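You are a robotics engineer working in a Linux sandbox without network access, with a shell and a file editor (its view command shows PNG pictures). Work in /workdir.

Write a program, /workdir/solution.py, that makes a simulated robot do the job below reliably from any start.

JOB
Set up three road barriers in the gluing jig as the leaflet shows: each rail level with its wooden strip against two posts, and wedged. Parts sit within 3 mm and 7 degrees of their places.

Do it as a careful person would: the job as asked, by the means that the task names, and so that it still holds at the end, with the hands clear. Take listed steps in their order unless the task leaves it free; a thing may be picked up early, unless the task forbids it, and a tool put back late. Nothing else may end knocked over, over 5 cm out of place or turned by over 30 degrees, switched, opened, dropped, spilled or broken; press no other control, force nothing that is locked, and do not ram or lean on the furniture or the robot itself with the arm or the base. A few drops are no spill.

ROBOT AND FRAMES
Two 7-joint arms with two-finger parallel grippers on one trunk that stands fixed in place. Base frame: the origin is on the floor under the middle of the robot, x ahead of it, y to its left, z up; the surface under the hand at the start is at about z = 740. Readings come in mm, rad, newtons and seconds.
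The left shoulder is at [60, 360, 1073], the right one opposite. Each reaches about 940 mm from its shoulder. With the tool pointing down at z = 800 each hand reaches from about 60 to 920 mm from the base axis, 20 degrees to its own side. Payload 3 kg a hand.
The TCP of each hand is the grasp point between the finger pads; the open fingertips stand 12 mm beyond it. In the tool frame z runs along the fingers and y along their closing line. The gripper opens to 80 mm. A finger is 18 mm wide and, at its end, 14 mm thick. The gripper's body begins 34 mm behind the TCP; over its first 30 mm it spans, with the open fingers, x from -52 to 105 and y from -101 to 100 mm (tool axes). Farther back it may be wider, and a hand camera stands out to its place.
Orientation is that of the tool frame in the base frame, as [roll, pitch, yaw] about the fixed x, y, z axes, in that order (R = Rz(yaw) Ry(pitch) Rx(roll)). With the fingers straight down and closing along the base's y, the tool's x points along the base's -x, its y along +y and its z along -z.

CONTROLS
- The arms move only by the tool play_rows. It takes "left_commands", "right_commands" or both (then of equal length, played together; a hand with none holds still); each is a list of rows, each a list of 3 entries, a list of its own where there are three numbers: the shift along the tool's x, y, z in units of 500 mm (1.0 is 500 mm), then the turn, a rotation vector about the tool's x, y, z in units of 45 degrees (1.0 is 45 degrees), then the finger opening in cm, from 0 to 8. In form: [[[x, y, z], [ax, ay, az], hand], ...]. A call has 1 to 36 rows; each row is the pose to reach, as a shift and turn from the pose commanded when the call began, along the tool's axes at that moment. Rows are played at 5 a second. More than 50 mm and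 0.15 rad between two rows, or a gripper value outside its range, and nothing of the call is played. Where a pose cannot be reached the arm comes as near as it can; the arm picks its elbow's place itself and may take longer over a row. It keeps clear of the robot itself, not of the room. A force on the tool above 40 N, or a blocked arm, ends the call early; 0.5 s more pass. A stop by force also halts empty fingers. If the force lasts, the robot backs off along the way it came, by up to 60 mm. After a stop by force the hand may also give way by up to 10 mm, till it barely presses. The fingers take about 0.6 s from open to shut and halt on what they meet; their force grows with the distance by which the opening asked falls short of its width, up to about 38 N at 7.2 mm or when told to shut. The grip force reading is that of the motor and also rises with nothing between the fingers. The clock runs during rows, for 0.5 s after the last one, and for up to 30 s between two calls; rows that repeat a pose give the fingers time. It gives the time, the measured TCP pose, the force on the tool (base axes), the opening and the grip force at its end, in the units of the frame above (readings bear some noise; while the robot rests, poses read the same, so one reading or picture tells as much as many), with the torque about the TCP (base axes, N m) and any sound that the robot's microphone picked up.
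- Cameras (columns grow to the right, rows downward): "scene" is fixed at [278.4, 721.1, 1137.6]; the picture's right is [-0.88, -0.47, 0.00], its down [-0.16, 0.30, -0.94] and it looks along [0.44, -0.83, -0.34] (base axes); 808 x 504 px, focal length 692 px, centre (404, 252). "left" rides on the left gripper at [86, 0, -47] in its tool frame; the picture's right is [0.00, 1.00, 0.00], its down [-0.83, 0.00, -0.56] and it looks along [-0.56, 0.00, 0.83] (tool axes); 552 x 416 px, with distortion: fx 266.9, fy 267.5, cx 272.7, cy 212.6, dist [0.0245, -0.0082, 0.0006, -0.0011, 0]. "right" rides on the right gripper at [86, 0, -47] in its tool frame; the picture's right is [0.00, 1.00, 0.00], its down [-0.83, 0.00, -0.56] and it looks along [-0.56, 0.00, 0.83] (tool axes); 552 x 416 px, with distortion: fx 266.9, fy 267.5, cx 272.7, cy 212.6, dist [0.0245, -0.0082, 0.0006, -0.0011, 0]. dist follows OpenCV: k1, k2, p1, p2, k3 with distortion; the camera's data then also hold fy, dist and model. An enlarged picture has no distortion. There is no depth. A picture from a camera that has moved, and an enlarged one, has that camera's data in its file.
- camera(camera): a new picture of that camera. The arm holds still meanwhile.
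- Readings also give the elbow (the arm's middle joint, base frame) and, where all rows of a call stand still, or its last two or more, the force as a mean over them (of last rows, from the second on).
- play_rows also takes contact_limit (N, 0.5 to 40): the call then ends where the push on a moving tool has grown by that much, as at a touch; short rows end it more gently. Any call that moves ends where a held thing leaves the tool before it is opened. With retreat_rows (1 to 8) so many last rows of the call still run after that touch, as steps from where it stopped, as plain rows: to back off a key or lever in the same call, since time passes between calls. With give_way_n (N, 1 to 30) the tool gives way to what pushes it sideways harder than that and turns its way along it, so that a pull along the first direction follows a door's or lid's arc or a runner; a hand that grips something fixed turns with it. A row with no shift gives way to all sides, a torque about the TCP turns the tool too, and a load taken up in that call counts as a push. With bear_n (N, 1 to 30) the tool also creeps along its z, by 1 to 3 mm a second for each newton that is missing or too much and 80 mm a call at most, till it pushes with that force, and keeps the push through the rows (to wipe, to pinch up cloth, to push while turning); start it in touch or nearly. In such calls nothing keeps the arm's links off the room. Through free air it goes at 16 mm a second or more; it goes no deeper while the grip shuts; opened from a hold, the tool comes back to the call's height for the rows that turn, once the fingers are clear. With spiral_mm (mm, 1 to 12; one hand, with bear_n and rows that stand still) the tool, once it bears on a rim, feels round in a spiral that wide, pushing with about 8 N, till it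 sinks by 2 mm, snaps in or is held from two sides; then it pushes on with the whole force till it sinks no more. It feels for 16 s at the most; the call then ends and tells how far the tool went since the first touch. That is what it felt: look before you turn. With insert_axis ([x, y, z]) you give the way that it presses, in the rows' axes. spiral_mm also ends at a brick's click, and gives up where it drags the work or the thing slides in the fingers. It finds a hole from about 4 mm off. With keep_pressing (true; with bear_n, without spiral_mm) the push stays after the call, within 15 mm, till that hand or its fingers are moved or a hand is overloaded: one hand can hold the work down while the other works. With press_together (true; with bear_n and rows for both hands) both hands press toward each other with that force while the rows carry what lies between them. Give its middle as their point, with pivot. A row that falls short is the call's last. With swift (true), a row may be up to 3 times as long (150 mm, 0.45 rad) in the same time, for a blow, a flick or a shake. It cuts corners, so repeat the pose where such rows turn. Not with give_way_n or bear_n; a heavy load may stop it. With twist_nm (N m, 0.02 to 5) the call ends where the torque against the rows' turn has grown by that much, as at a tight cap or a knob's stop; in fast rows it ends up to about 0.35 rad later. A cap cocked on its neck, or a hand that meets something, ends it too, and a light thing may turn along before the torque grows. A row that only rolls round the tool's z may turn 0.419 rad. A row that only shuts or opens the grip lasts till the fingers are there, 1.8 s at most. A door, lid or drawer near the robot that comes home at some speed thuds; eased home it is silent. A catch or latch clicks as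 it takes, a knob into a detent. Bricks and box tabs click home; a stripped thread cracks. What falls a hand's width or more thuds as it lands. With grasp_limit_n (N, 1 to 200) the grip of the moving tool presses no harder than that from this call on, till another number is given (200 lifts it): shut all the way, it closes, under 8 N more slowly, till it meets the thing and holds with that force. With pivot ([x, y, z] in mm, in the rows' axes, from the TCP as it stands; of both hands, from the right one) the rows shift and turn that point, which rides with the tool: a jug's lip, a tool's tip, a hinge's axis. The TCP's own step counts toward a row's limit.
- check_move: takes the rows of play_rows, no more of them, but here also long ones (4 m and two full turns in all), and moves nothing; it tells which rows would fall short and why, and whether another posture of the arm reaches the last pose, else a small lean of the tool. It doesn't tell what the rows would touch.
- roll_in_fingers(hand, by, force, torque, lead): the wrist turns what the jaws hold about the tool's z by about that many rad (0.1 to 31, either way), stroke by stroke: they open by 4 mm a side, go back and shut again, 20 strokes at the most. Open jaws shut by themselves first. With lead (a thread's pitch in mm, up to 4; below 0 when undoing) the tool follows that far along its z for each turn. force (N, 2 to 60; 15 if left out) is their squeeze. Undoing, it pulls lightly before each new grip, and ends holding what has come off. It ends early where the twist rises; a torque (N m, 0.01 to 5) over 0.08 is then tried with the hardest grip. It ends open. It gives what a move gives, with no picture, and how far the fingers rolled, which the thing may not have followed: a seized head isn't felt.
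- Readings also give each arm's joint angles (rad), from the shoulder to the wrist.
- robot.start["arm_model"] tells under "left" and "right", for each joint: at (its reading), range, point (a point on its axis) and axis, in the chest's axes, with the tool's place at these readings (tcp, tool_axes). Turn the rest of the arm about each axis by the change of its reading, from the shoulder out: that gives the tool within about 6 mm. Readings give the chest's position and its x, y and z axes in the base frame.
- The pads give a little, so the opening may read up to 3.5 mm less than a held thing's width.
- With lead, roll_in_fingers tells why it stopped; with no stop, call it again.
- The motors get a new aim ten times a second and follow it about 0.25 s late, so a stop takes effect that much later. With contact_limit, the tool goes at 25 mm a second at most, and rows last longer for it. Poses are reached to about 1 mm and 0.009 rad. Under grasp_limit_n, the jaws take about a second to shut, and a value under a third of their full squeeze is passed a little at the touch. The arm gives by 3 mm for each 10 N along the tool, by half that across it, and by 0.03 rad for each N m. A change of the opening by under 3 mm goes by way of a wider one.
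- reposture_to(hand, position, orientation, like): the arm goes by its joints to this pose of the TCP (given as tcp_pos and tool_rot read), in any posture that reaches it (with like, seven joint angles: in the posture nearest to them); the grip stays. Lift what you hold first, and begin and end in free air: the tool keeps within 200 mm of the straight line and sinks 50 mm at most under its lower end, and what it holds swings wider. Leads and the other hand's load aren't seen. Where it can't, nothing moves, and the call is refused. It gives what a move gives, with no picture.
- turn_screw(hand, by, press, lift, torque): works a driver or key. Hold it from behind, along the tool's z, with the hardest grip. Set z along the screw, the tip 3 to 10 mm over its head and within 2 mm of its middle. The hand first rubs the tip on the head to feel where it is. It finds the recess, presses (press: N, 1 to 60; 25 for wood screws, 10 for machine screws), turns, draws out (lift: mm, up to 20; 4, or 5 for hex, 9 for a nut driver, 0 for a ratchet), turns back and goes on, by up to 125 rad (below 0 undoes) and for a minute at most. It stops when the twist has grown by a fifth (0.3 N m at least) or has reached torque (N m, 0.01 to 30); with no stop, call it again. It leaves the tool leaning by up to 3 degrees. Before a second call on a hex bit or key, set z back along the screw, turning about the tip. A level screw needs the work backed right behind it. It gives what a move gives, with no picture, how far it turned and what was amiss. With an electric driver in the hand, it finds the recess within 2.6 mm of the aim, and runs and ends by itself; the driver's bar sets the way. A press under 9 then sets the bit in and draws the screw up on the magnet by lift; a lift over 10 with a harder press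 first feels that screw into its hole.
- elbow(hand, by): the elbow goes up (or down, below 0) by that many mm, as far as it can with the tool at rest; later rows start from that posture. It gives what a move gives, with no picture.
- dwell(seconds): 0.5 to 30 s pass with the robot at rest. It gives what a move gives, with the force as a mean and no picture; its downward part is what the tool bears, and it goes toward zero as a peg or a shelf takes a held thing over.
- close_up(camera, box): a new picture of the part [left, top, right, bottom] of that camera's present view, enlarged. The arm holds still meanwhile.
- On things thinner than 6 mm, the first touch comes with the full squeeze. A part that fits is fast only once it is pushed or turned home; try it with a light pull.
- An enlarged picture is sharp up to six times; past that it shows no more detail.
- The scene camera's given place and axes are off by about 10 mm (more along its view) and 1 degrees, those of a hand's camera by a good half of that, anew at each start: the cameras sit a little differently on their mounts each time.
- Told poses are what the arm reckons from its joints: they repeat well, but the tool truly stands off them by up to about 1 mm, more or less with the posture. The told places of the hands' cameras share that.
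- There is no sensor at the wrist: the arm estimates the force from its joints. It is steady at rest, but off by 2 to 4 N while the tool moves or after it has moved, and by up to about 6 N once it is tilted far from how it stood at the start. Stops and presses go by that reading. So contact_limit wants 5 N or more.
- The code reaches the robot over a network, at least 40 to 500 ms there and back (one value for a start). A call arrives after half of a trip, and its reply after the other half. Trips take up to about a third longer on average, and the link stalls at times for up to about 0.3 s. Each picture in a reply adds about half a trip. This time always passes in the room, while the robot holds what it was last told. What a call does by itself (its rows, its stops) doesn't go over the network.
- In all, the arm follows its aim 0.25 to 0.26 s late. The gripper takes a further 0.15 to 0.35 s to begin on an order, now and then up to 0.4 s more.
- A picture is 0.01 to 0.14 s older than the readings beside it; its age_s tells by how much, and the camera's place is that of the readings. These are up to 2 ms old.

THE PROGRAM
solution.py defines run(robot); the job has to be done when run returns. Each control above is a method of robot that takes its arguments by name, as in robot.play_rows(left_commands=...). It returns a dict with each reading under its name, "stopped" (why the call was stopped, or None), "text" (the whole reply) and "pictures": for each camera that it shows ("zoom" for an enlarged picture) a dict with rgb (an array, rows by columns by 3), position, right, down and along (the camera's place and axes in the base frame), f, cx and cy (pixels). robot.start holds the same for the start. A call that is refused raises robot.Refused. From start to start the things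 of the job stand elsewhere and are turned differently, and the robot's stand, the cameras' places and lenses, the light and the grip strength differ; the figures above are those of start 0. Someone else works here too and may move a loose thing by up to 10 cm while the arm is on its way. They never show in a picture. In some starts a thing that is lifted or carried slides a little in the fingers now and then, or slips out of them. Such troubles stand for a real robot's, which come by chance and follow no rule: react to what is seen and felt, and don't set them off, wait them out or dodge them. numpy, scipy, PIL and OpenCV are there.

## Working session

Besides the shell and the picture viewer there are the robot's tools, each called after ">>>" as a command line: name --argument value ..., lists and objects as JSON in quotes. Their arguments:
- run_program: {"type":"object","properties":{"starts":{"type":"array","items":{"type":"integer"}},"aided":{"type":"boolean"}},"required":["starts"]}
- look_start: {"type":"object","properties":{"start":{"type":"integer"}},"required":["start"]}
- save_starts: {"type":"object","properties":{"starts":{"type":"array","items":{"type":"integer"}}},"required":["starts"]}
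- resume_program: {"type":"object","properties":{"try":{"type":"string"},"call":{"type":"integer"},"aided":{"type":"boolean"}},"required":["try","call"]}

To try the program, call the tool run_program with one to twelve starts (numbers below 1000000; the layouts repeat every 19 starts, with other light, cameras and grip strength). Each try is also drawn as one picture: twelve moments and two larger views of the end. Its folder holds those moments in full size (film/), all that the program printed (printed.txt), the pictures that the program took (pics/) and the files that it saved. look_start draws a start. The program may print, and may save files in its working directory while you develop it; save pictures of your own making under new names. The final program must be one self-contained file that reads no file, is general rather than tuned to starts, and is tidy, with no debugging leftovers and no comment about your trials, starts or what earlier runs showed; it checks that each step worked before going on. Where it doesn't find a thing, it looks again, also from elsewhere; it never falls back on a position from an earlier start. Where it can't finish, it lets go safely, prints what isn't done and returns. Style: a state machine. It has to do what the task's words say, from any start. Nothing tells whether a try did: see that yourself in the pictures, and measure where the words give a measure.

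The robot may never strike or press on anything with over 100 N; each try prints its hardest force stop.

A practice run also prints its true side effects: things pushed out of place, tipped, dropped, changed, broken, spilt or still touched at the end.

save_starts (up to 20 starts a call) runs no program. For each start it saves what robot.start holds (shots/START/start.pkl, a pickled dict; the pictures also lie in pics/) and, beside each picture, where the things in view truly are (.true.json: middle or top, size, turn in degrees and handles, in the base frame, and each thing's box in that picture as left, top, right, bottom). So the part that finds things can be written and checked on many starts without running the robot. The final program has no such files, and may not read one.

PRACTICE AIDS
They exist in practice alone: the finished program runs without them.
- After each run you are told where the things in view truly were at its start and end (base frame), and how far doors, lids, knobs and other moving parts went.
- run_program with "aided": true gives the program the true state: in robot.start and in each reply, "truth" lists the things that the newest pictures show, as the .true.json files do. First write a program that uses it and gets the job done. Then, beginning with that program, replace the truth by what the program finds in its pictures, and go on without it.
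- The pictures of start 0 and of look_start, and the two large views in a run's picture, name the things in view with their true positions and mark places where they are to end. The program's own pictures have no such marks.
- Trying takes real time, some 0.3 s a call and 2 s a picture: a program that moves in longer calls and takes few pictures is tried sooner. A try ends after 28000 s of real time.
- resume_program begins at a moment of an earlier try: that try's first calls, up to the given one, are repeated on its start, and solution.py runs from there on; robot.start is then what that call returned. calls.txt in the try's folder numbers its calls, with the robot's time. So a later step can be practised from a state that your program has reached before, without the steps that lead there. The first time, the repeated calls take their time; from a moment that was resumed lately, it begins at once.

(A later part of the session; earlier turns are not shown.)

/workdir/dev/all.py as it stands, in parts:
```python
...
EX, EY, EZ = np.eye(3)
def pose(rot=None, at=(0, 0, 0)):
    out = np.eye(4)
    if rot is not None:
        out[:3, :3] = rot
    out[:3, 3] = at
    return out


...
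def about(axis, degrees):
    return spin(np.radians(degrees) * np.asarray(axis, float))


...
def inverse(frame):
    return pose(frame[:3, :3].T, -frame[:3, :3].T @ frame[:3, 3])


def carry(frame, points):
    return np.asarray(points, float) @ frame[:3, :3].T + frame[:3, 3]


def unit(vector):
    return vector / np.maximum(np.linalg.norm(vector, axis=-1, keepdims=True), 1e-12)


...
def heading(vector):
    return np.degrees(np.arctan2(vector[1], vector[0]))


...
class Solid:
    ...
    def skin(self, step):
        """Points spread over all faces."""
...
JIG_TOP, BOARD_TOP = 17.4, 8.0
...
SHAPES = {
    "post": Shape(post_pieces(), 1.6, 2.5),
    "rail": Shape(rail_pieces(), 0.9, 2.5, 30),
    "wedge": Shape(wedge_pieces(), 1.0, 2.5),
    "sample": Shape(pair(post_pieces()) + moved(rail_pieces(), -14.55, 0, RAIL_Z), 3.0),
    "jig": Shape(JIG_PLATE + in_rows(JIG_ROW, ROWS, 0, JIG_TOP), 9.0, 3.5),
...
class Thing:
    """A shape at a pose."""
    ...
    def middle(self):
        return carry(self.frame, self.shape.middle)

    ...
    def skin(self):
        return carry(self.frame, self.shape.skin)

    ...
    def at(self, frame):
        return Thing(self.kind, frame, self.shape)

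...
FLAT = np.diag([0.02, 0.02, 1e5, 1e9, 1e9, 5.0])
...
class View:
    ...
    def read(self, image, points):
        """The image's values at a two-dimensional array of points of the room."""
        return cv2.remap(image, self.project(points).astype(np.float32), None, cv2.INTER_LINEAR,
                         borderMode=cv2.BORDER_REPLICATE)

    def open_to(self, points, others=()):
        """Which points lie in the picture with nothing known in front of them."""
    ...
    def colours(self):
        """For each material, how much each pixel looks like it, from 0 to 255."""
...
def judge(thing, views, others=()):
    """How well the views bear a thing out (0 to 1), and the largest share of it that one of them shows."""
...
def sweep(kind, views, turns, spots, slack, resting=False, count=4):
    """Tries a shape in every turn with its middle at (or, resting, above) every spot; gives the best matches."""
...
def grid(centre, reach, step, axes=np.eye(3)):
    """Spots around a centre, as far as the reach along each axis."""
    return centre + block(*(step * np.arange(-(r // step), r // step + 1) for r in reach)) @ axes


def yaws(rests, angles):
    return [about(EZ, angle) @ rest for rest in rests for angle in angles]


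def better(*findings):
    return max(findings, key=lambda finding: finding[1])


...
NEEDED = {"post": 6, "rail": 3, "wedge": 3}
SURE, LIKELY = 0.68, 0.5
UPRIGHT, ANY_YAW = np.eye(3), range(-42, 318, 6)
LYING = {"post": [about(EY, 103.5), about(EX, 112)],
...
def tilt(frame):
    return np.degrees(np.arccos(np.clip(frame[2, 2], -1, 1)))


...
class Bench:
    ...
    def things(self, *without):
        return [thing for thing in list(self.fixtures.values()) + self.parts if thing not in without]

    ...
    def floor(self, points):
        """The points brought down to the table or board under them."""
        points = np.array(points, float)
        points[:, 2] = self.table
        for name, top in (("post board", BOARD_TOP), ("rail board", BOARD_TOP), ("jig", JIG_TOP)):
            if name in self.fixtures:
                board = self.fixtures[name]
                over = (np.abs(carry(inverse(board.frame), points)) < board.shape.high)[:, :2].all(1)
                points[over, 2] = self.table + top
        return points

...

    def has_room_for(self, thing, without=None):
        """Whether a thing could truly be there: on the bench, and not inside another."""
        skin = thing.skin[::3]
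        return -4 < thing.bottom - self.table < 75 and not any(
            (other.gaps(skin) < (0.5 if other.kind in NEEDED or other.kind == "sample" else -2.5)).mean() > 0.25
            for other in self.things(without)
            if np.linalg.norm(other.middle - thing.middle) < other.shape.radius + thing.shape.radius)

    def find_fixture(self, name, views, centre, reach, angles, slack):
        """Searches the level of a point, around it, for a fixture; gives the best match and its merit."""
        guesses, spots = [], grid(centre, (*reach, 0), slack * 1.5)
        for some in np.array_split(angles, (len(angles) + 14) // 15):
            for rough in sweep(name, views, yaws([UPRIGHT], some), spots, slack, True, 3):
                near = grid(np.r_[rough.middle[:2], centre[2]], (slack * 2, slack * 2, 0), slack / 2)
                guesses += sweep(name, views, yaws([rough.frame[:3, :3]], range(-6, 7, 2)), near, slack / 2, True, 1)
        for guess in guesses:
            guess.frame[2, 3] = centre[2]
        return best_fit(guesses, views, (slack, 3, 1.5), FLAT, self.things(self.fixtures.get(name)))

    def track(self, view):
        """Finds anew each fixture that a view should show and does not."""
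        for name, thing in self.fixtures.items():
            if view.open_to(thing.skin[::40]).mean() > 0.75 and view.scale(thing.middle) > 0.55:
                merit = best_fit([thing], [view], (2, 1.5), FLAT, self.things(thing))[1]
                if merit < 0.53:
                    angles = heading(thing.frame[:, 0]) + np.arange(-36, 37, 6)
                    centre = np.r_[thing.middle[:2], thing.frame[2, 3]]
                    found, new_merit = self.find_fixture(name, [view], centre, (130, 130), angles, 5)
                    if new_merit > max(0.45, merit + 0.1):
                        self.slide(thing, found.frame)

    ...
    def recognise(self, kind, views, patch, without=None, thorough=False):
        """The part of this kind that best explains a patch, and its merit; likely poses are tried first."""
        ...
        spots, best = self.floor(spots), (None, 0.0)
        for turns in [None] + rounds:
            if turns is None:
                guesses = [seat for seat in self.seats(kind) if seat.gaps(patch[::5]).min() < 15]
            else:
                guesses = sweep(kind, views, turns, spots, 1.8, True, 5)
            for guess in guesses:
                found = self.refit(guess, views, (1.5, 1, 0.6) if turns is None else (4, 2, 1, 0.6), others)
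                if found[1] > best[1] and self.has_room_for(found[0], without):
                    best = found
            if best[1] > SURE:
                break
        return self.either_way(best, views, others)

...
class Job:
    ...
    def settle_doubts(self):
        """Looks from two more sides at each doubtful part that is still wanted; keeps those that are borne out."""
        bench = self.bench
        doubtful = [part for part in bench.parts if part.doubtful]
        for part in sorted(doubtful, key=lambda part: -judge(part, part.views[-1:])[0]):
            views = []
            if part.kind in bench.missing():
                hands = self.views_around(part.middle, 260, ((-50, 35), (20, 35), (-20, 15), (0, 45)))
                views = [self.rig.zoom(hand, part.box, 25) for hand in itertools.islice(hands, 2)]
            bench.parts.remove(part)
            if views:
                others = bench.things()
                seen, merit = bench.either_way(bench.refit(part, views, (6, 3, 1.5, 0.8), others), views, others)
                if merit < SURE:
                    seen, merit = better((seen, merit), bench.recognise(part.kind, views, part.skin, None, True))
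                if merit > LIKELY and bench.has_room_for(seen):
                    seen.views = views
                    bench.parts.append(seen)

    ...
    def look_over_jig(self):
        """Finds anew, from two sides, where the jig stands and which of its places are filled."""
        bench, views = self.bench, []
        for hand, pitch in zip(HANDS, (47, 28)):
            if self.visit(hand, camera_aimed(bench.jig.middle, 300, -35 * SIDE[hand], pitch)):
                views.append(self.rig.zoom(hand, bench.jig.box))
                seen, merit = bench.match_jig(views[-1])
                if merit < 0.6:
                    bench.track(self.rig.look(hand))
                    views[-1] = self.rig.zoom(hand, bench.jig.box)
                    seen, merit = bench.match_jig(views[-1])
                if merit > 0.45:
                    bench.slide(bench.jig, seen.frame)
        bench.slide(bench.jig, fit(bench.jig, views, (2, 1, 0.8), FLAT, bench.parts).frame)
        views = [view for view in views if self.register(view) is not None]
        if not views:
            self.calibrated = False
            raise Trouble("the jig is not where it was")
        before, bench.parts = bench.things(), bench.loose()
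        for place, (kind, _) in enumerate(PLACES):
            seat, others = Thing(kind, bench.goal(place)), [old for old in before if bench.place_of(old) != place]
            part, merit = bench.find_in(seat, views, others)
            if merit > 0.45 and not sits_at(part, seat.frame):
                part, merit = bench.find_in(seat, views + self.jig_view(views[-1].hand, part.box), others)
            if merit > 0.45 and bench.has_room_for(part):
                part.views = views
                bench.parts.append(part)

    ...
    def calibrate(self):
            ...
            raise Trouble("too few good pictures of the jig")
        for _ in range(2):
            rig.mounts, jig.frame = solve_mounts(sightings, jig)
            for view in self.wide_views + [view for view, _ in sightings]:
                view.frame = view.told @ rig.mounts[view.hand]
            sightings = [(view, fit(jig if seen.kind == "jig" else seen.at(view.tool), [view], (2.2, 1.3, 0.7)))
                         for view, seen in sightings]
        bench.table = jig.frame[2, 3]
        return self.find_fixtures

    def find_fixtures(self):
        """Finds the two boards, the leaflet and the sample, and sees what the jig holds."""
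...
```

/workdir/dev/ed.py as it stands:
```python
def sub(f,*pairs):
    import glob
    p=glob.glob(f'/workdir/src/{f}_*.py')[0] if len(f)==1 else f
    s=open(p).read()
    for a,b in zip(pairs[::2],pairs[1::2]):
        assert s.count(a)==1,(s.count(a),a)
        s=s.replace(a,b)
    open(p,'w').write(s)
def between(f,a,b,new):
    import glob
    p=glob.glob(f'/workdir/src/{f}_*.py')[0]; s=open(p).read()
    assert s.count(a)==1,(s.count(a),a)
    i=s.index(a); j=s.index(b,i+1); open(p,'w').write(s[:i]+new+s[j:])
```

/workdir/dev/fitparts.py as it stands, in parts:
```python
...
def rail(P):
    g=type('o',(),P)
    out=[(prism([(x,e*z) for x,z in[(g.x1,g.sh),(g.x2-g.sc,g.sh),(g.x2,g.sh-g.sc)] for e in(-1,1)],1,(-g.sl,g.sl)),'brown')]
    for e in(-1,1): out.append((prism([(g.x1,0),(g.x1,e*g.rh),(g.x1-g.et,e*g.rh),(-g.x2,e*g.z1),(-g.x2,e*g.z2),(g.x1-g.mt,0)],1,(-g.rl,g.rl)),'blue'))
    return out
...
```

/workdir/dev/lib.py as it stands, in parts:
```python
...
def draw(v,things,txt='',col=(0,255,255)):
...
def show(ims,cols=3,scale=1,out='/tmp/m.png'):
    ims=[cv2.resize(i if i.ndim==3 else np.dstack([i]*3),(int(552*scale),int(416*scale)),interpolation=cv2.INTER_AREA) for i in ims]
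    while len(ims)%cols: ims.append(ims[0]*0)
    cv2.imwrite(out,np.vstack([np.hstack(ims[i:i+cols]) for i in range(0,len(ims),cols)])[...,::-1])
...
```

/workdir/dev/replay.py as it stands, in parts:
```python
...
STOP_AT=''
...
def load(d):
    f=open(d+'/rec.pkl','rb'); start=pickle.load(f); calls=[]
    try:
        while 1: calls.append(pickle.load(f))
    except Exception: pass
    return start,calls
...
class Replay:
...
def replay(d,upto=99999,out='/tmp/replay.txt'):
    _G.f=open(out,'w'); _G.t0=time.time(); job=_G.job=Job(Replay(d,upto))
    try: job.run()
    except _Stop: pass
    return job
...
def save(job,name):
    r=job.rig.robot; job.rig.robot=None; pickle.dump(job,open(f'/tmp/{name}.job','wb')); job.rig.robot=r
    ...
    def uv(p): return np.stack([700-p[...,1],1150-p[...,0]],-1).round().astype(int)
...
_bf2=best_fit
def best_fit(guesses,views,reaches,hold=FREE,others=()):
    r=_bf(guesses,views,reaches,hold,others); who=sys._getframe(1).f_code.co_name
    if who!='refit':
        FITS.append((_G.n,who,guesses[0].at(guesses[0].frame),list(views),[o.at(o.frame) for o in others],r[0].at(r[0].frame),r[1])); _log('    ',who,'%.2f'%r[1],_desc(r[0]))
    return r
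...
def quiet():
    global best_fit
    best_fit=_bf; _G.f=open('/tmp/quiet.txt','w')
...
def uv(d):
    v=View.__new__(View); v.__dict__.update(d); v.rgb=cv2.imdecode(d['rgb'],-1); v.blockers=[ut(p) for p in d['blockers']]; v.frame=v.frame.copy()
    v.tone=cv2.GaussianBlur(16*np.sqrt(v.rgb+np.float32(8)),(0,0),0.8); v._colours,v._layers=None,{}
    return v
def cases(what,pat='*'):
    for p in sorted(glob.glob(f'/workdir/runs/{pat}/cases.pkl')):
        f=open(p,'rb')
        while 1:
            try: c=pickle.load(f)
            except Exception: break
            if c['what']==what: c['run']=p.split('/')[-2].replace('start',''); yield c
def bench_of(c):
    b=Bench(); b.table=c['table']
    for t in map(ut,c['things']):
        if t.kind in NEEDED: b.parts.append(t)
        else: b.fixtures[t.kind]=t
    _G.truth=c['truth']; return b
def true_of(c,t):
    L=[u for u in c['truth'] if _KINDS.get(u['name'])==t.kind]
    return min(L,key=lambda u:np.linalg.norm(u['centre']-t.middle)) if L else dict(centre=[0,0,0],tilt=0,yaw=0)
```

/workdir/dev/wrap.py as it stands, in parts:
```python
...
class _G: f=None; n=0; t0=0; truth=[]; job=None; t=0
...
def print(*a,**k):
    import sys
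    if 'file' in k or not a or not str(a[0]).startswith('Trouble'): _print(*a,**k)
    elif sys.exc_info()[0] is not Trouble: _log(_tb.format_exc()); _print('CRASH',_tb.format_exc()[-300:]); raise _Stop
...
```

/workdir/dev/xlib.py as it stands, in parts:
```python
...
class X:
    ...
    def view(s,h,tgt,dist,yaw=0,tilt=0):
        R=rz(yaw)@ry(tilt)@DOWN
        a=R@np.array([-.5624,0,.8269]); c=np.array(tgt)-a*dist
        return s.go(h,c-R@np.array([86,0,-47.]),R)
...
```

>>> resume_program --try "022_start13" --call 76 --aided true

```text
start 13: the program ran to its end; ended at 131 s after 29 calls; force stops 0; side effects: none; picture: runs/023_start13/film.png
truly, at the start (base frame, mm): gluing jig middle [640.0, 30.0, 763.0], turned -90.0 degrees; large barrier post middle [528.0, 385.0, 765.0], turned -100.0 degrees; large barrier post middle [517.0, 287.0, 763.0], turned 117.0 degrees; large barrier rail middle [521.0, -241.0, 743.0], turned -87.0 degrees; red wedge middle [501.0, 224.0, 745.0], turned -117.0 degrees; large barrier post middle [665.0, 401.0, 767.0], turned -45.0 degrees; large barrier post middle [640.0, 303.0, 767.0], turned -88.0 degrees; large barrier rail middle [603.0, -259.0, 764.0], turned -90.0 degrees; red wedge middle [617.0, 181.0, 766.0], turned 1.0 degrees; large barrier post middle [897.0, 329.0, 759.0], turned 23.0 degrees; large barrier post middle [710.0, 303.0, 767.0], turned -94.0 degrees; large barrier rail middle [648.0, -259.0, 764.0], turned -90.0 degrees; red wedge middle [693.0, 179.0, 766.0], turned -156.0 degrees; rail board middle [643.0, -259.0, 754.0], turned -90.0 degrees; finished sample barrier middle [721.0, -260.0, 767.0], turned -90.0 degrees; post board middle [640.0, 305.0, 755.0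], turned -90.0 degrees
truly, at the end (base frame, mm): gluing jig middle [640.0, 30.0, 763.0], turned -90.0 degrees; large barrier post middle [528.0, 385.0, 765.0], turned -100.0 degrees; large barrier post middle [517.0, 287.0, 763.0], turned 117.0 degrees; large barrier rail middle [474.0, -211.0, 743.0], turned -87.0 degrees; red wedge middle [501.0, 224.0, 745.0], turned -117.0 degrees; large barrier post middle [665.0, 401.0, 767.0], turned -45.0 degrees; large barrier post middle [640.0, 303.0, 767.0], turned -88.0 degrees; large barrier rail middle [603.0, -259.0, 764.0], turned -90.0 degrees; red wedge middle [617.0, 181.0, 766.0], turned 1.0 degrees; large barrier post middle [897.0, 329.0, 759.0], turned 23.0 degrees; large barrier post middle [710.0, 303.0, 767.0], turned -94.0 degrees; large barrier rail middle [648.0, -259.0, 764.0], turned -90.0 degrees; red wedge middle [693.0, 179.0, 766.0], turned -156.0 degrees; rail board middle [643.0, -259.0, 754.0], turned -90.0 degrees; finished sample barrier middle [721.0, -260.0, 767.0], turned -90.0 degrees; green rag middle [627.0, 576.0, 761.0], its own corners [[631.0, 637.0, 742.0], [545.0, 601.0, 742.0], [701.0, 597.0, 764.0], [729.0, 589.0, 741.0]], 24% lying open
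rail [521.0, -241.0, 743.0] -87.0 90
touch True [ 521.  -240.7  759. ] [1.2 0.5 0.6]
pressed [ 521.3 -240.6  758.8] [-0.7  0.6  7.2]
drag False [ 497.6 -240.8  758.7] [2.9 1.  5.8]
rail [496.0, -241.0, 743.0] -87.0 90
touch True [ 495.7 -241.2  758.7] [0.7 0.4 1.4]
pressed [ 496.1 -241.1  758.5] [-2.5 -0.1 10.7]
drag False [ 473.5 -240.8  758.8] [3.5 0.5 8.2]
rail [473.0, -241.0, 743.0] -87.0 90
touch True [ 473.5 -240.9  758.9] [0.2 0.6 0.8]
pressed [ 473.7 -240.9  758.7] [-2.  -0.6  8.6]
drag False [ 474.6 -210.6  758.7] [ 0.5 -2.5  6.9]
rail [474.0, -211.0, 743.0] -87.0 90
```

```bash
cd /workdir; cat > dev/b_rail.py <<'EOF'
exec(open('/workdir/dev/replay.py').read())
quiet()
ims=[]; out=[]
for k,c in enumerate(c for pat in ('01[789]*','02*') for c in cases('make_out',pat) if 'rail' in c['kinds']):
    if k%2!=int(sys.argv[1]): continue
    v=uv(c['views'][0]); b=bench_of(c)
    if (v.read(v.colours['blue'],c['patch'][None]).mean())>60: continue
    t,m=b.recognise('rail',[v],c['patch'])
    if t is None: continue
    u=true_of(c,t); d=np.linalg.norm(u['centre']-t.middle)
    print(c['run'],c['n'],'m %.2f share %.2f d %.0f tilt %.0f'%(m,judge(t,[v],b.things())[1],d,tilt(t.frame)),flush=True)
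    out.append((c,t.frame,d))
pickle.dump(out,open(f'/tmp/rails{sys.argv[1]}.pkl','wb'))
EOF
export OMP_NUM_THREADS=1; python3 dev/b_rail.py 0 > /tmp/a.txt 2>&1 & python3 dev/b_rail.py 1 > /tmp/b.txt 2>&1; wait; cat /tmp/a.txt /tmp/b.txt
cat > /tmp/t.py <<'EOF'
exec(open('/workdir/dev/replay.py').read())
R=sum((pickle.load(open(f'/tmp/rails{k}.pkl','rb')) for k in(0,1)),[])
show([draw(uv(c['views'][0]),[Thing('rail',F)] if d>20 else [],c['run']+' %d'%c['n']) for c,F,d in sorted(R,key=lambda r:-r[2])][:16],4,.7)
EOF
rm -f /tmp/m.png; python3 /tmp/t.py
```

```text
017_2 107 m 0.81 share 0.92 d 4 tilt 90
017_5 107 m 0.55 share 0.70 d 149 tilt 10
017_8 108 m 0.69 share 1.00 d 147 tilt 8
018_19 107 m 0.99 share 1.00 d 2 tilt 90
018_23 116 m 0.34 share 0.56 d 158 tilt 93
018_25 111 m 0.60 share 0.72 d 161 tilt 6
018_25 113 m 1.00 share 0.49 d 1 tilt 90
019_10 109 m 0.53 share 0.84 d 1006 tilt 7
019_11 103 m 0.32 share 0.80 d 1099 tilt 43
019_11 410 m 0.16 share 1.00 d 1186 tilt 90
019_11 472 m 0.56 share 0.75 d 1100 tilt 11
019_11 492 m 0.25 share 0.72 d 1165 tilt 7
019_11 554 m 0.52 share 0.81 d 1100 tilt 12
019_11 573 m 0.46 share 0.47 d 1091 tilt 71
019_9 109 m 0.91 share 0.47 d 1037 tilt 93
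019_9 111 m 0.72 share 1.00 d 1049 tilt 3
019_9 435 m 0.83 share 0.66 d 1036 tilt 87
021_12 121 m 0.72 share 0.85 d 176 tilt 58
021_17 115 m 0.88 share 0.83 d 4 tilt 93
021_18 116 m 0.76 share 0.45 d 40 tilt 88
021_18 126 m 0.69 share 0.81 d 4 tilt 2
022_14 111 m 0.58 share 0.66 d 185 tilt 3
022_14 138 m 0.69 share 0.82 d 448 tilt 4
022_14 154 m 0.30 share 0.78 d 818 tilt 90
022_14 156 m 0.37 share 0.79 d 311 tilt 37
022_14 461 m 0.68 share 0.83 d 137 tilt 3
022_14 463 m 0.15 share 1.00 d 634 tilt 90
022_14 472 m 0.40 share 0.69 d 110 tilt 40
022_16 108 m 0.73 share 0.64 d 1 tilt 89
022_16 486 m 0.72 share 0.64 d 196 tilt 90
022_18 114 m 0.74 share 0.51 d 4 tilt 92
022_18 147 m 0.14 share 1.00 d 735 tilt 90
022_18 168 m 0.28 share 0.87 d 731 tilt 90
022_18 194 m 0.26 share 0.56 d 124 tilt 70
022_18 232 m 0.00 share 0.82 d 728 tilt 71
022_36 119 m 0.72 share 0.69 d 5 tilt 63
017_5 106 m 0.86 share 0.78 d 3 tilt 92
017_8 107 m 0.89 share 0.92 d 1 tilt 90
018_22 108 m 0.40 share 0.90 d 189 tilt 62
019_10 110 m 0.71 share 0.75 d 968 tilt 82
019_11 389 m 0.67 share 0.77 d 1099 tilt 67
019_11 409 m 0.47 share 0.47 d 1091 tilt 71
019_11 411 m 0.28 share 1.00 d 1231 tilt 90
019_11 494 m 0.26 share 1.00 d 1231 tilt 90
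019_11 574 m 0.28 share 1.00 d 1229 tilt 90
019_9 110 m 0.72 share 0.63 d 993 tilt 91
019_9 123 m 0.79 share 0.83 d 1037 tilt 94
021_11 103 m 0.53 share 0.72 d 123 tilt 8
021_12 130 m 0.86 share 1.00 d 3 tilt 87
021_18 113 m 0.70 share 0.81 d 122 tilt 56
021_18 115 m 0.72 share 0.49 d 4 tilt 93
021_18 125 m 0.72 share 1.00 d 2 tilt 80
022_14 110 m 0.95 share 0.65 d 6 tilt 90
022_14 135 m 0.16 share 1.00 d 804 tilt 90
022_14 141 m 0.14 share 1.00 d 943 tilt 90
022_14 155 m 0.20 share 0.47 d 834 tilt 90
022_14 421 m 0.75 share 0.85 d 125 tilt 65
022_14 446 m 0.54 share 0.83 d 126 tilt 101
022_14 462 m 0.15 share 0.88 d 494 tilt 90
022_14 471 m 0.14 share 1.00 d 493 tilt 90
022_15 102 m 0.71 share 0.85 d 167 tilt 67
022_16 107 m 0.72 share 1.00 d 142 tilt 10
022_18 113 m 0.68 share 0.77 d 125 tilt 57
022_18 155 m 0.13 share 1.00 d 877 tilt 90
022_18 169 m 0.38 share 0.99 d 257 tilt 90
022_18 188 m 0.29 share 0.79 d 114 tilt 30
022_18 221 m 0.49 share 0.48 d 752 tilt 90
022_18 233 m 0.19 share 0.76 d 877 tilt 90
```

View /tmp/m.png

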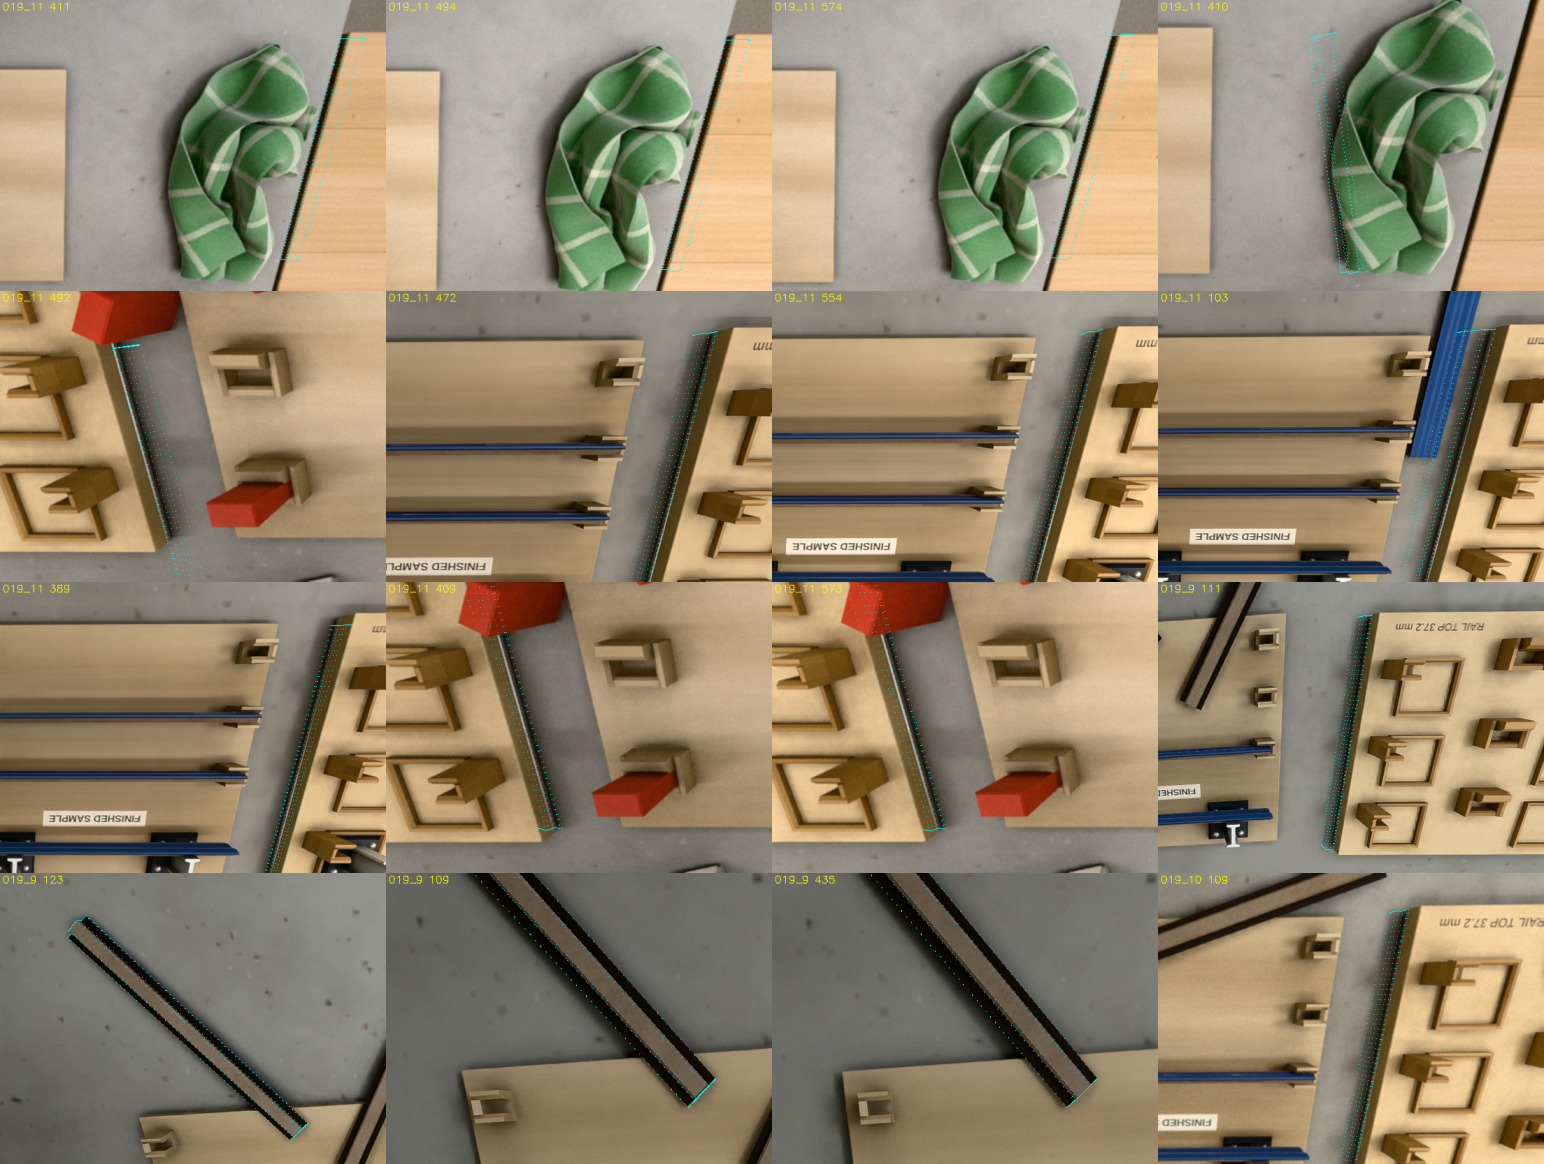

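```bash
cd /workdir; cat > /tmp/t.py <<'EOF'
exec(open('/workdir/dev/replay.py').read())
R=sum((pickle.load(open(f'/tmp/rails{k}.pkl','rb')) for k in(0,1)),[])
rows=[]
for c,F,d in R:
    v=uv(c['views'][0]); b=bench_of(c); t=Thing('rail',F); m=judge(t,[v],b.things())[0]
    if m<.4: continue
    P=carry(F,np.array([[(x,y,z) for x,z in((-1,-8.5),(3.3,0),(-1,8.5))] for y in range(-95,96,10)]))
    P=P[v.open_to(P[:,1],b.things())]
    L=np.median(v.read(v.rgb,P).astype(float).mean(2),axis=0)
    e=unit(carry(inverse(F),v.eye)*(1,0,1))
    S=t.skin[::7]; S=S[v.open_to(S,b.things())]
    rows.append(((L[1]+8)/(max(L[0],L[2])+8),'%s %d m %.2f d %.0f face %.2f L %s blue %.2f'%(c['run'],c['n'],m,d,e[0],L.round(),v.read(v.colours['blue'],S[None]).mean()/255)))
for r in sorted(rows): print('%.2f'%r[0],r[1])
EOF
OMP_NUM_THREADS=1 python3 /tmp/t.py
```

```text
Traceback (most recent call last):
  File "/tmp/t.py", line 9, in <module>
    L=np.median(v.read(v.rgb,P).astype(float).mean(2),axis=0)
                ~~~~~~^^^^^^^^^
  File "/workdir/dev/all.py", line 456, in read
    return cv2.remap(image, self.project(points).astype(np.float32), None, cv2.INTER_LINEAR,
           ~~~~~~~~~^^^^^^^^^^^^^^^^^^^^^^^^^^^^^^^^^^^^^^^^^^^^^^^^^^^^^^^^^^^^^^^^^^^^^^^^
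                     borderMode=cv2.BORDER_REPLICATE)
                     ^^^^^^^^^^^^^^^^^^^^^^^^^^^^^^^^
cv2.error: OpenCV(4.12.0) /io/opencv/modules/imgproc/src/imgwarp.cpp:1703: error: (-215:Assertion failed) !_map1.empty() in function 'remap'
```

```bash
cd /workdir; sed -i 's/P=P\[v.open_to(P\[:,1\],b.things())\]/P=P[v.open_to(P[:,1])]/' /tmp/t.py; OMP_NUM_THREADS=1 python3 /tmp/t.py
```

```text
0.35 018_23 116 m 0.42 d 158 face 0.85 L [176.  56.  40.] blue 0.00
0.39 022_14 446 m 0.62 d 126 face 0.65 L [ 18.  61. 167.] blue 0.00
0.77 021_12 121 m 0.80 d 176 face 0.49 L [150. 114.  20.] blue 0.00
0.82 019_11 103 m 0.40 d 1099 face 0.98 L [128. 104.  21.] blue 0.14
0.87 022_18 221 m 0.45 d 752 face 0.72 L [77. 68. 80.] blue 0.00
0.87 022_18 113 m 0.76 d 125 face 0.49 L [151. 131.  19.] blue 0.00
0.92 019_11 409 m 0.55 d 1091 face 0.52 L [87. 79. 19.] blue 0.00
0.92 021_18 113 m 0.78 d 122 face 0.48 L [147. 135.  20.] blue 0.00
0.93 021_18 126 m 0.77 d 4 face 0.52 L [35. 32.  8.] blue 0.07
0.93 022_14 421 m 0.83 d 125 face 0.49 L [61. 57. 16.] blue 0.00
0.96 019_11 573 m 0.54 d 1091 face 0.53 L [96. 92. 24.] blue 0.00
0.97 021_11 103 m 0.61 d 123 face 0.49 L [88. 85. 30.] blue 0.00
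0.97 022_14 138 m 0.77 d 448 face 0.55 L [100.  97.  28.] blue 0.00
0.98 022_14 461 m 0.76 d 137 face 0.56 L [92. 90. 27.] blue 0.00
0.98 022_14 472 m 0.48 d 110 face 0.42 L [174. 171.  30.] blue 0.00
0.99 022_16 486 m 0.68 d 196 face 0.96 L [23. 22. 20.] blue 0.00
0.99 022_14 156 m 0.45 d 311 face 0.37 L [168. 166.  29.] blue 0.00
1.00 017_5 107 m 0.63 d 149 face 0.46 L [96. 95. 37.] blue 0.00
1.00 019_11 389 m 0.75 d 1099 face 0.47 L [56. 56. 16.] blue 0.00
1.00 022_15 102 m 0.79 d 167 face 0.49 L [73. 73. 23.] blue 0.00
1.01 022_16 107 m 0.80 d 142 face 0.44 L [75. 75. 13.] blue 0.00
1.01 018_22 108 m 0.48 d 189 face 0.46 L [60. 60. 39.] blue 0.00
1.01 018_25 113 m 0.96 d 1 face -0.95 L [76. 78. 60.] blue 0.97
1.01 019_9 111 m 0.80 d 1049 face 0.46 L [76. 78. 18.] blue 0.00
1.02 018_25 111 m 0.68 d 161 face 0.43 L [79. 81. 22.] blue 0.00
1.03 019_11 472 m 0.64 d 1100 face 0.45 L [78. 80. 28.] blue 0.00
1.04 017_8 108 m 0.77 d 147 face 0.44 L [42. 44.  6.] blue 0.00
1.05 019_11 554 m 0.60 d 1100 face 0.43 L [87. 91. 27.] blue 0.00
1.05 019_10 109 m 0.61 d 1006 face 0.42 L [78. 82. 22.] blue 0.00
1.06 022_14 111 m 0.66 d 185 face 0.41 L [61. 65. 17.] blue 0.00
3.98 017_5 106 m 0.94 d 3 face 1.00 L [ 22. 113.  20.] blue 0.00
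4.29 021_18 116 m 0.84 d 40 face 0.98 L [16. 99. 17.] blue 0.00
4.29 021_18 115 m 0.80 d 4 face 0.98 L [ 18. 104.  16.] blue 0.00
4.31 019_10 110 m 0.79 d 968 face 0.99 L [ 15. 104.  18.] blue 0.00
4.35 018_19 107 m 0.95 d 2 face 1.00 L [ 18. 109.  19.] blue 0.00
4.43 017_8 107 m 0.85 d 1 face 0.95 L [ 6. 56.  6.] blue 0.00
4.43 022_18 114 m 0.82 d 4 face 0.98 L [15. 95. 14.] blue 0.00
4.49 022_36 119 m 0.80 d 5 face 0.88 L [ 8. 95. 15.] blue 0.00
4.60 022_16 108 m 0.81 d 1 face 1.00 L [12. 94. 14.] blue 0.00
4.62 021_18 125 m 0.80 d 2 face 0.97 L [ 14. 100.  16.] blue 0.00
4.83 022_14 110 m 0.91 d 6 face 0.98 L [12. 89. 11.] blue 0.00
4.95 021_12 130 m 0.94 d 3 face 1.00 L [ 13. 102.  14.] blue 0.00
5.00 019_9 110 m 0.80 d 993 face 1.00 L [13. 96. 11.] blue 0.00
5.14 021_17 115 m 0.96 d 4 face 1.00 L [ 16. 119.  17.] blue 0.00
5.25 019_9 435 m 0.91 d 1036 face 0.98 L [10. 88.  9.] blue 0.00
5.88 019_9 109 m 0.99 d 1037 face 1.00 L [ 7. 86.  8.] blue 0.00
5.95 017_2 107 m 0.77 d 4 face 0.98 L [ 7. 79.  7.] blue 0.00
6.16 019_9 123 m 0.87 d 1037 face 0.93 L [  8. 100.  10.] blue 0.00
```

```bash
cd /workdir; python3 - <<'EOF'
exec(open('/workdir/dev/ed.py').read())
sub('c','''def best_fit(guesses''','''def shows_face(rail, view):
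    """Whether a view shows a rail's blue front, or its light strip between two dark bands; a shadow has neither."""
    bands = carry(rail.frame, [[(-1, y, -8.5), (3.3, y, 0), (-1, y, 8.5)] for y in range(-95, 96, 10)])
    light = view.read(view.rgb, bands).mean(2) + 8
    banded = view.open_to(bands[:, 1]) & (light[:, 1] > 2 * light[:, ::2].max(1))
    return banded.mean() > 0.25 or view.read(view.colours["blue"], rail.skin[None, ::7]).mean() > 10


def best_fit(guesses''')
between('f','''    def has_room_for(''','''        skin = thing.skin[::3]''','''    def could_be(self, thing, views, without=None):
        """Whether a thing could truly be there: on the bench, not inside another, and no mere shadow."""
        if thing.kind == "rail" and not any(shows_face(thing, view) for view in views):
            return False
''')
sub('f','self.has_room_for(found[0], without)','self.could_be(found[0], views, without)')
sub('h','bench.has_room_for(seen)','bench.could_be(seen, views)','bench.has_room_for(part)','bench.could_be(part, views)')
between('f','''        guesses, spots = [], grid(centre, (*reach, 0), slack * 1.5)''','''    def track(''','''        guesses, spots = [], grid(centre, (*reach, 0), slack * 1.5)
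        others = self.things(self.fixtures.get(name))
        for other in others:
            free = np.linalg.norm((spots - other.middle)[:, :2], axis=1) > 195
            if name in PLATES and other.kind in PLATES and free.any():
                spots = spots[free]
        for some in np.array_split(angles, (len(angles) + 14) // 15):
            for rough in sweep(name, views, yaws([UPRIGHT], some), spots, slack, True, 3):
                near = grid(np.r_[rough.middle[:2], centre[2]], (slack * 2, slack * 2, 0), slack / 2)
                guesses += sweep(name, views, yaws([rough.frame[:3, :3]], range(-6, 7, 2)), near, slack / 2, True, 1)
        for guess in guesses:
            guess.frame[2, 3] = centre[2]
        best = best_fit(guesses, views, (slack, 3, 1.5), FLAT, others)
        guesses = [best[0].at(best[0].frame @ pose(about(EZ, turn))) for turn in (90, 180, 270) if name in PLATES]
        return better(best, *(best_fit([guess], views, (8, 5, 3, 1.5), FLAT, others) for guess in guesses))

''')
sub('f','''        for name, top in (("post board", BOARD_TOP), ("rail board", BOARD_TOP), ("jig", JIG_TOP)):''','''        for name, top in PLATES.items():''',
'''SURE, LIKELY = 0.68, 0.5
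''','''PLATES = {"post board": BOARD_TOP, "rail board": BOARD_TOP, "jig": JIG_TOP}
SURE, LIKELY = 0.68, 0.5
''')
EOF
grep -n has_room_for src/*.py
cat > dev/dump_cal.py <<'EOF'
exec(open('/workdir/dev/replay.py').read())
quiet(); STOP_AT='find_fixtures'
for r in sys.argv[1:]:
    job=replay('runs/'+r,out='/tmp/r_%s.txt'%r)
    for v in job.wide_views: v._layers={}
    save(job,'cal_'+r); print(r,_G.n,len(job.wide_views),flush=True)
EOF
ls runs | grep -E "^01[5-9]|^02" | tr '\n' ' '; export OMP_NUM_THREADS=1
python3 dev/dump_cal.py 022_start13 022_start14 022_start15 022_start16 022_start18 022_start36 021_start11 021_start12 > /tmp/a.txt 2>&1 &
python3 dev/dump_cal.py 019_start9 019_start10 018_start19 018_start22 018_start23 018_start25 017_start2 017_start5 017_start8 > /tmp/b.txt 2>&1; wait; cat /tmp/a.txt /tmp/b.txt
```

```text
015_start0 015_start1 015_start3 015_start4 016_start1 016_start5 016_start6 016_start7 017_start2 017_start5 017_start7 017_start8 018_start19 018_start22 018_start23 018_start25 019_start10 019_start11 019_start12 019_start9 021_start11 021_start12 021_start17 021_start18 022_start13 022_start14 022_start15 022_start16 022_start18 022_start36 023_start13 022_start13 76 4
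022_start14 74 4
022_start15 70 4
022_start16 74 4
022_start18 74 4
022_start36 78 4
021_start11 71 4
021_start12 80 4
019_start9 76 4
019_start10 74 4
018_start19 73 4
018_start22 73 4
018_start23 74 4
018_start25 77 4
017_start2 73 4
017_start5 76 4
017_start8 68 4
```

```bash
cd /workdir; mkdir -p data/jobs; cp /tmp/cal_*.job data/jobs/; cat > dev/b_fix.py <<'EOF'
exec(open('/workdir/dev/replay.py').read())
quiet()
ims=[]
for k,f in enumerate(sorted(glob.glob('/workdir/data/jobs/cal_*.job'))):
    if k%2!=int(sys.argv[1]): continue
    job=pickle.load(open(f,'rb')); b=job.bench
    for t in b.things(): t.shape=SHAPES[t.kind]
    job.look_over_jig=lambda:None
    t0=time.time(); job.find_fixtures(); V=job.wide_views[2:]
    print(f[-16:-4],'%.0fs'%(time.time()-t0),' | '.join('%s %s %.0f m%.2f'%(n[:4],t.middle[:2].round(),heading(t.frame[:,0]),judge(t,V,b.things(t))[0]) for n,t in b.fixtures.items() if n!='jig'),flush=True)
    if f[-6:-4] in('13','14'): cv2.imwrite('/tmp/f%s.png'%f[-6:-4],np.hstack([draw(v,b.things()) for v in V])[...,::-1])
EOF
export OMP_NUM_THREADS=1; python3 dev/b_fix.py 0 > /tmp/a.txt 2>&1 & python3 dev/b_fix.py 1 > /tmp/b.txt 2>&1; wait; cat /tmp/a.txt /tmp/b.txt; rm -f /tmp/m.png; python3 -c "
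import cv2,numpy as np; cv2.imwrite('/tmp/m.png',np.vstack([cv2.imread('/tmp/f%d.png'%k) for k in (13,14)]))"
```

```text
l_017_start2 6s post [691. 205.] -0 m0.64 | rail [ 690. -370.] 4 m0.70 | leaf [998.   3.] 1 m0.98 | samp [ 768. -365.] 3 m0.70
l_017_start8 6s post [639. 206.] 0 m0.75 | rail [ 644. -345.] -1 m0.73 | leaf [914. -24.] -6 m0.93 | samp [ 722. -346.] -1 m0.74
_018_start22 6s post [640. 205.] 0 m0.75 | rail [ 643. -379.] -4 m0.72 | leaf [924. -83.] 10 m0.94 | samp [ 721. -385.] -4 m0.75
_018_start25 7s post [690. 206.] -0 m0.70 | rail [ 683. -362.] -10 m0.59 | leaf [938. -61.] 2 m0.95 | samp [ 763. -377.] -10 m0.76
l_019_start9 6s post [690. 155.] 0 m0.66 | rail [ 690. -424.] 3 m0.62 | leaf [983. -46.] -3 m0.89 | samp [ 767. -419.] 3 m0.71
_021_start12 6s post [690. 155.] -0 m0.71 | rail [ 691. -406.] 0 m0.65 | leaf [970. -63.] -3 m0.88 | samp [ 769. -405.] -0 m0.72
_022_start14 6s post [640. 155.] 0 m0.72 | rail [ 636. -434.] -3 m0.69 | leaf [ 894. -148.] 1 m0.93 | samp [ 715. -440.] -4 m0.73
_022_start16 7s post [690. 256.] 0 m0.68 | rail [ 694. -291.] -2 m0.66 | leaf [975.  77.] 0 m0.96 | samp [ 773. -295.] -2 m0.71
_022_start36 8s post [790. 104.] -0 m0.70 | rail [ 789. -456.] -0 m0.63 | leaf [1046. -168.] 3 m0.34 | samp [ 868. -456.] -0 m0.73
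l_017_start5 6s post [691. 289.] 3 m0.69 | rail [ 692. -250.] 0 m0.59 | leaf [1003.   95.] -2 m0.88 | samp [ 772. -252.] -1 m0.73
_018_start19 6s post [738. 156.] 0 m0.67 | rail [ 739. -396.] -1 m0.57 | leaf [1014.  -85.] 7 m0.75 | samp [ 819. -397.] -1 m0.79
_018_start23 6s post [640. 206.] 0 m0.74 | rail [ 634. -346.] -2 m0.71 | leaf [851. -91.] -3 m0.89 | samp [ 712. -349.] -2 m0.76
_019_start10 6s post [641. 205.] -0 m0.69 | rail [ 640. -355.] -0 m0.69 | leaf [929.   3.] -4 m0.92 | samp [ 719. -355.] -0 m0.73
_021_start11 5s post [790. 256.] -0 m0.65 | rail [ 788. -303.] -0 m0.67 | leaf [1045.   13.] 13 m0.90 | samp [ 867. -304.] -0 m0.78
_022_start13 6s post [641. 305.] -0 m0.75 | rail [ 643. -260.] -0 m0.75 | leaf [871.  21.] 9 m0.88 | samp [ 721. -261.] -0 m0.74
_022_start15 7s post [691. 255.] 0 m0.70 | rail [ 690. -305.] -0 m0.71 | leaf [949. -21.] 0 m0.90 | samp [ 769. -306.] -0 m0.72
_022_start18 7s post [691. 155.] -0 m0.64 | rail [ 687. -410.] 6 m0.62 | leaf [940. -78.] 6 m0.95 | samp [ 765. -402.] 6 m0.69
```

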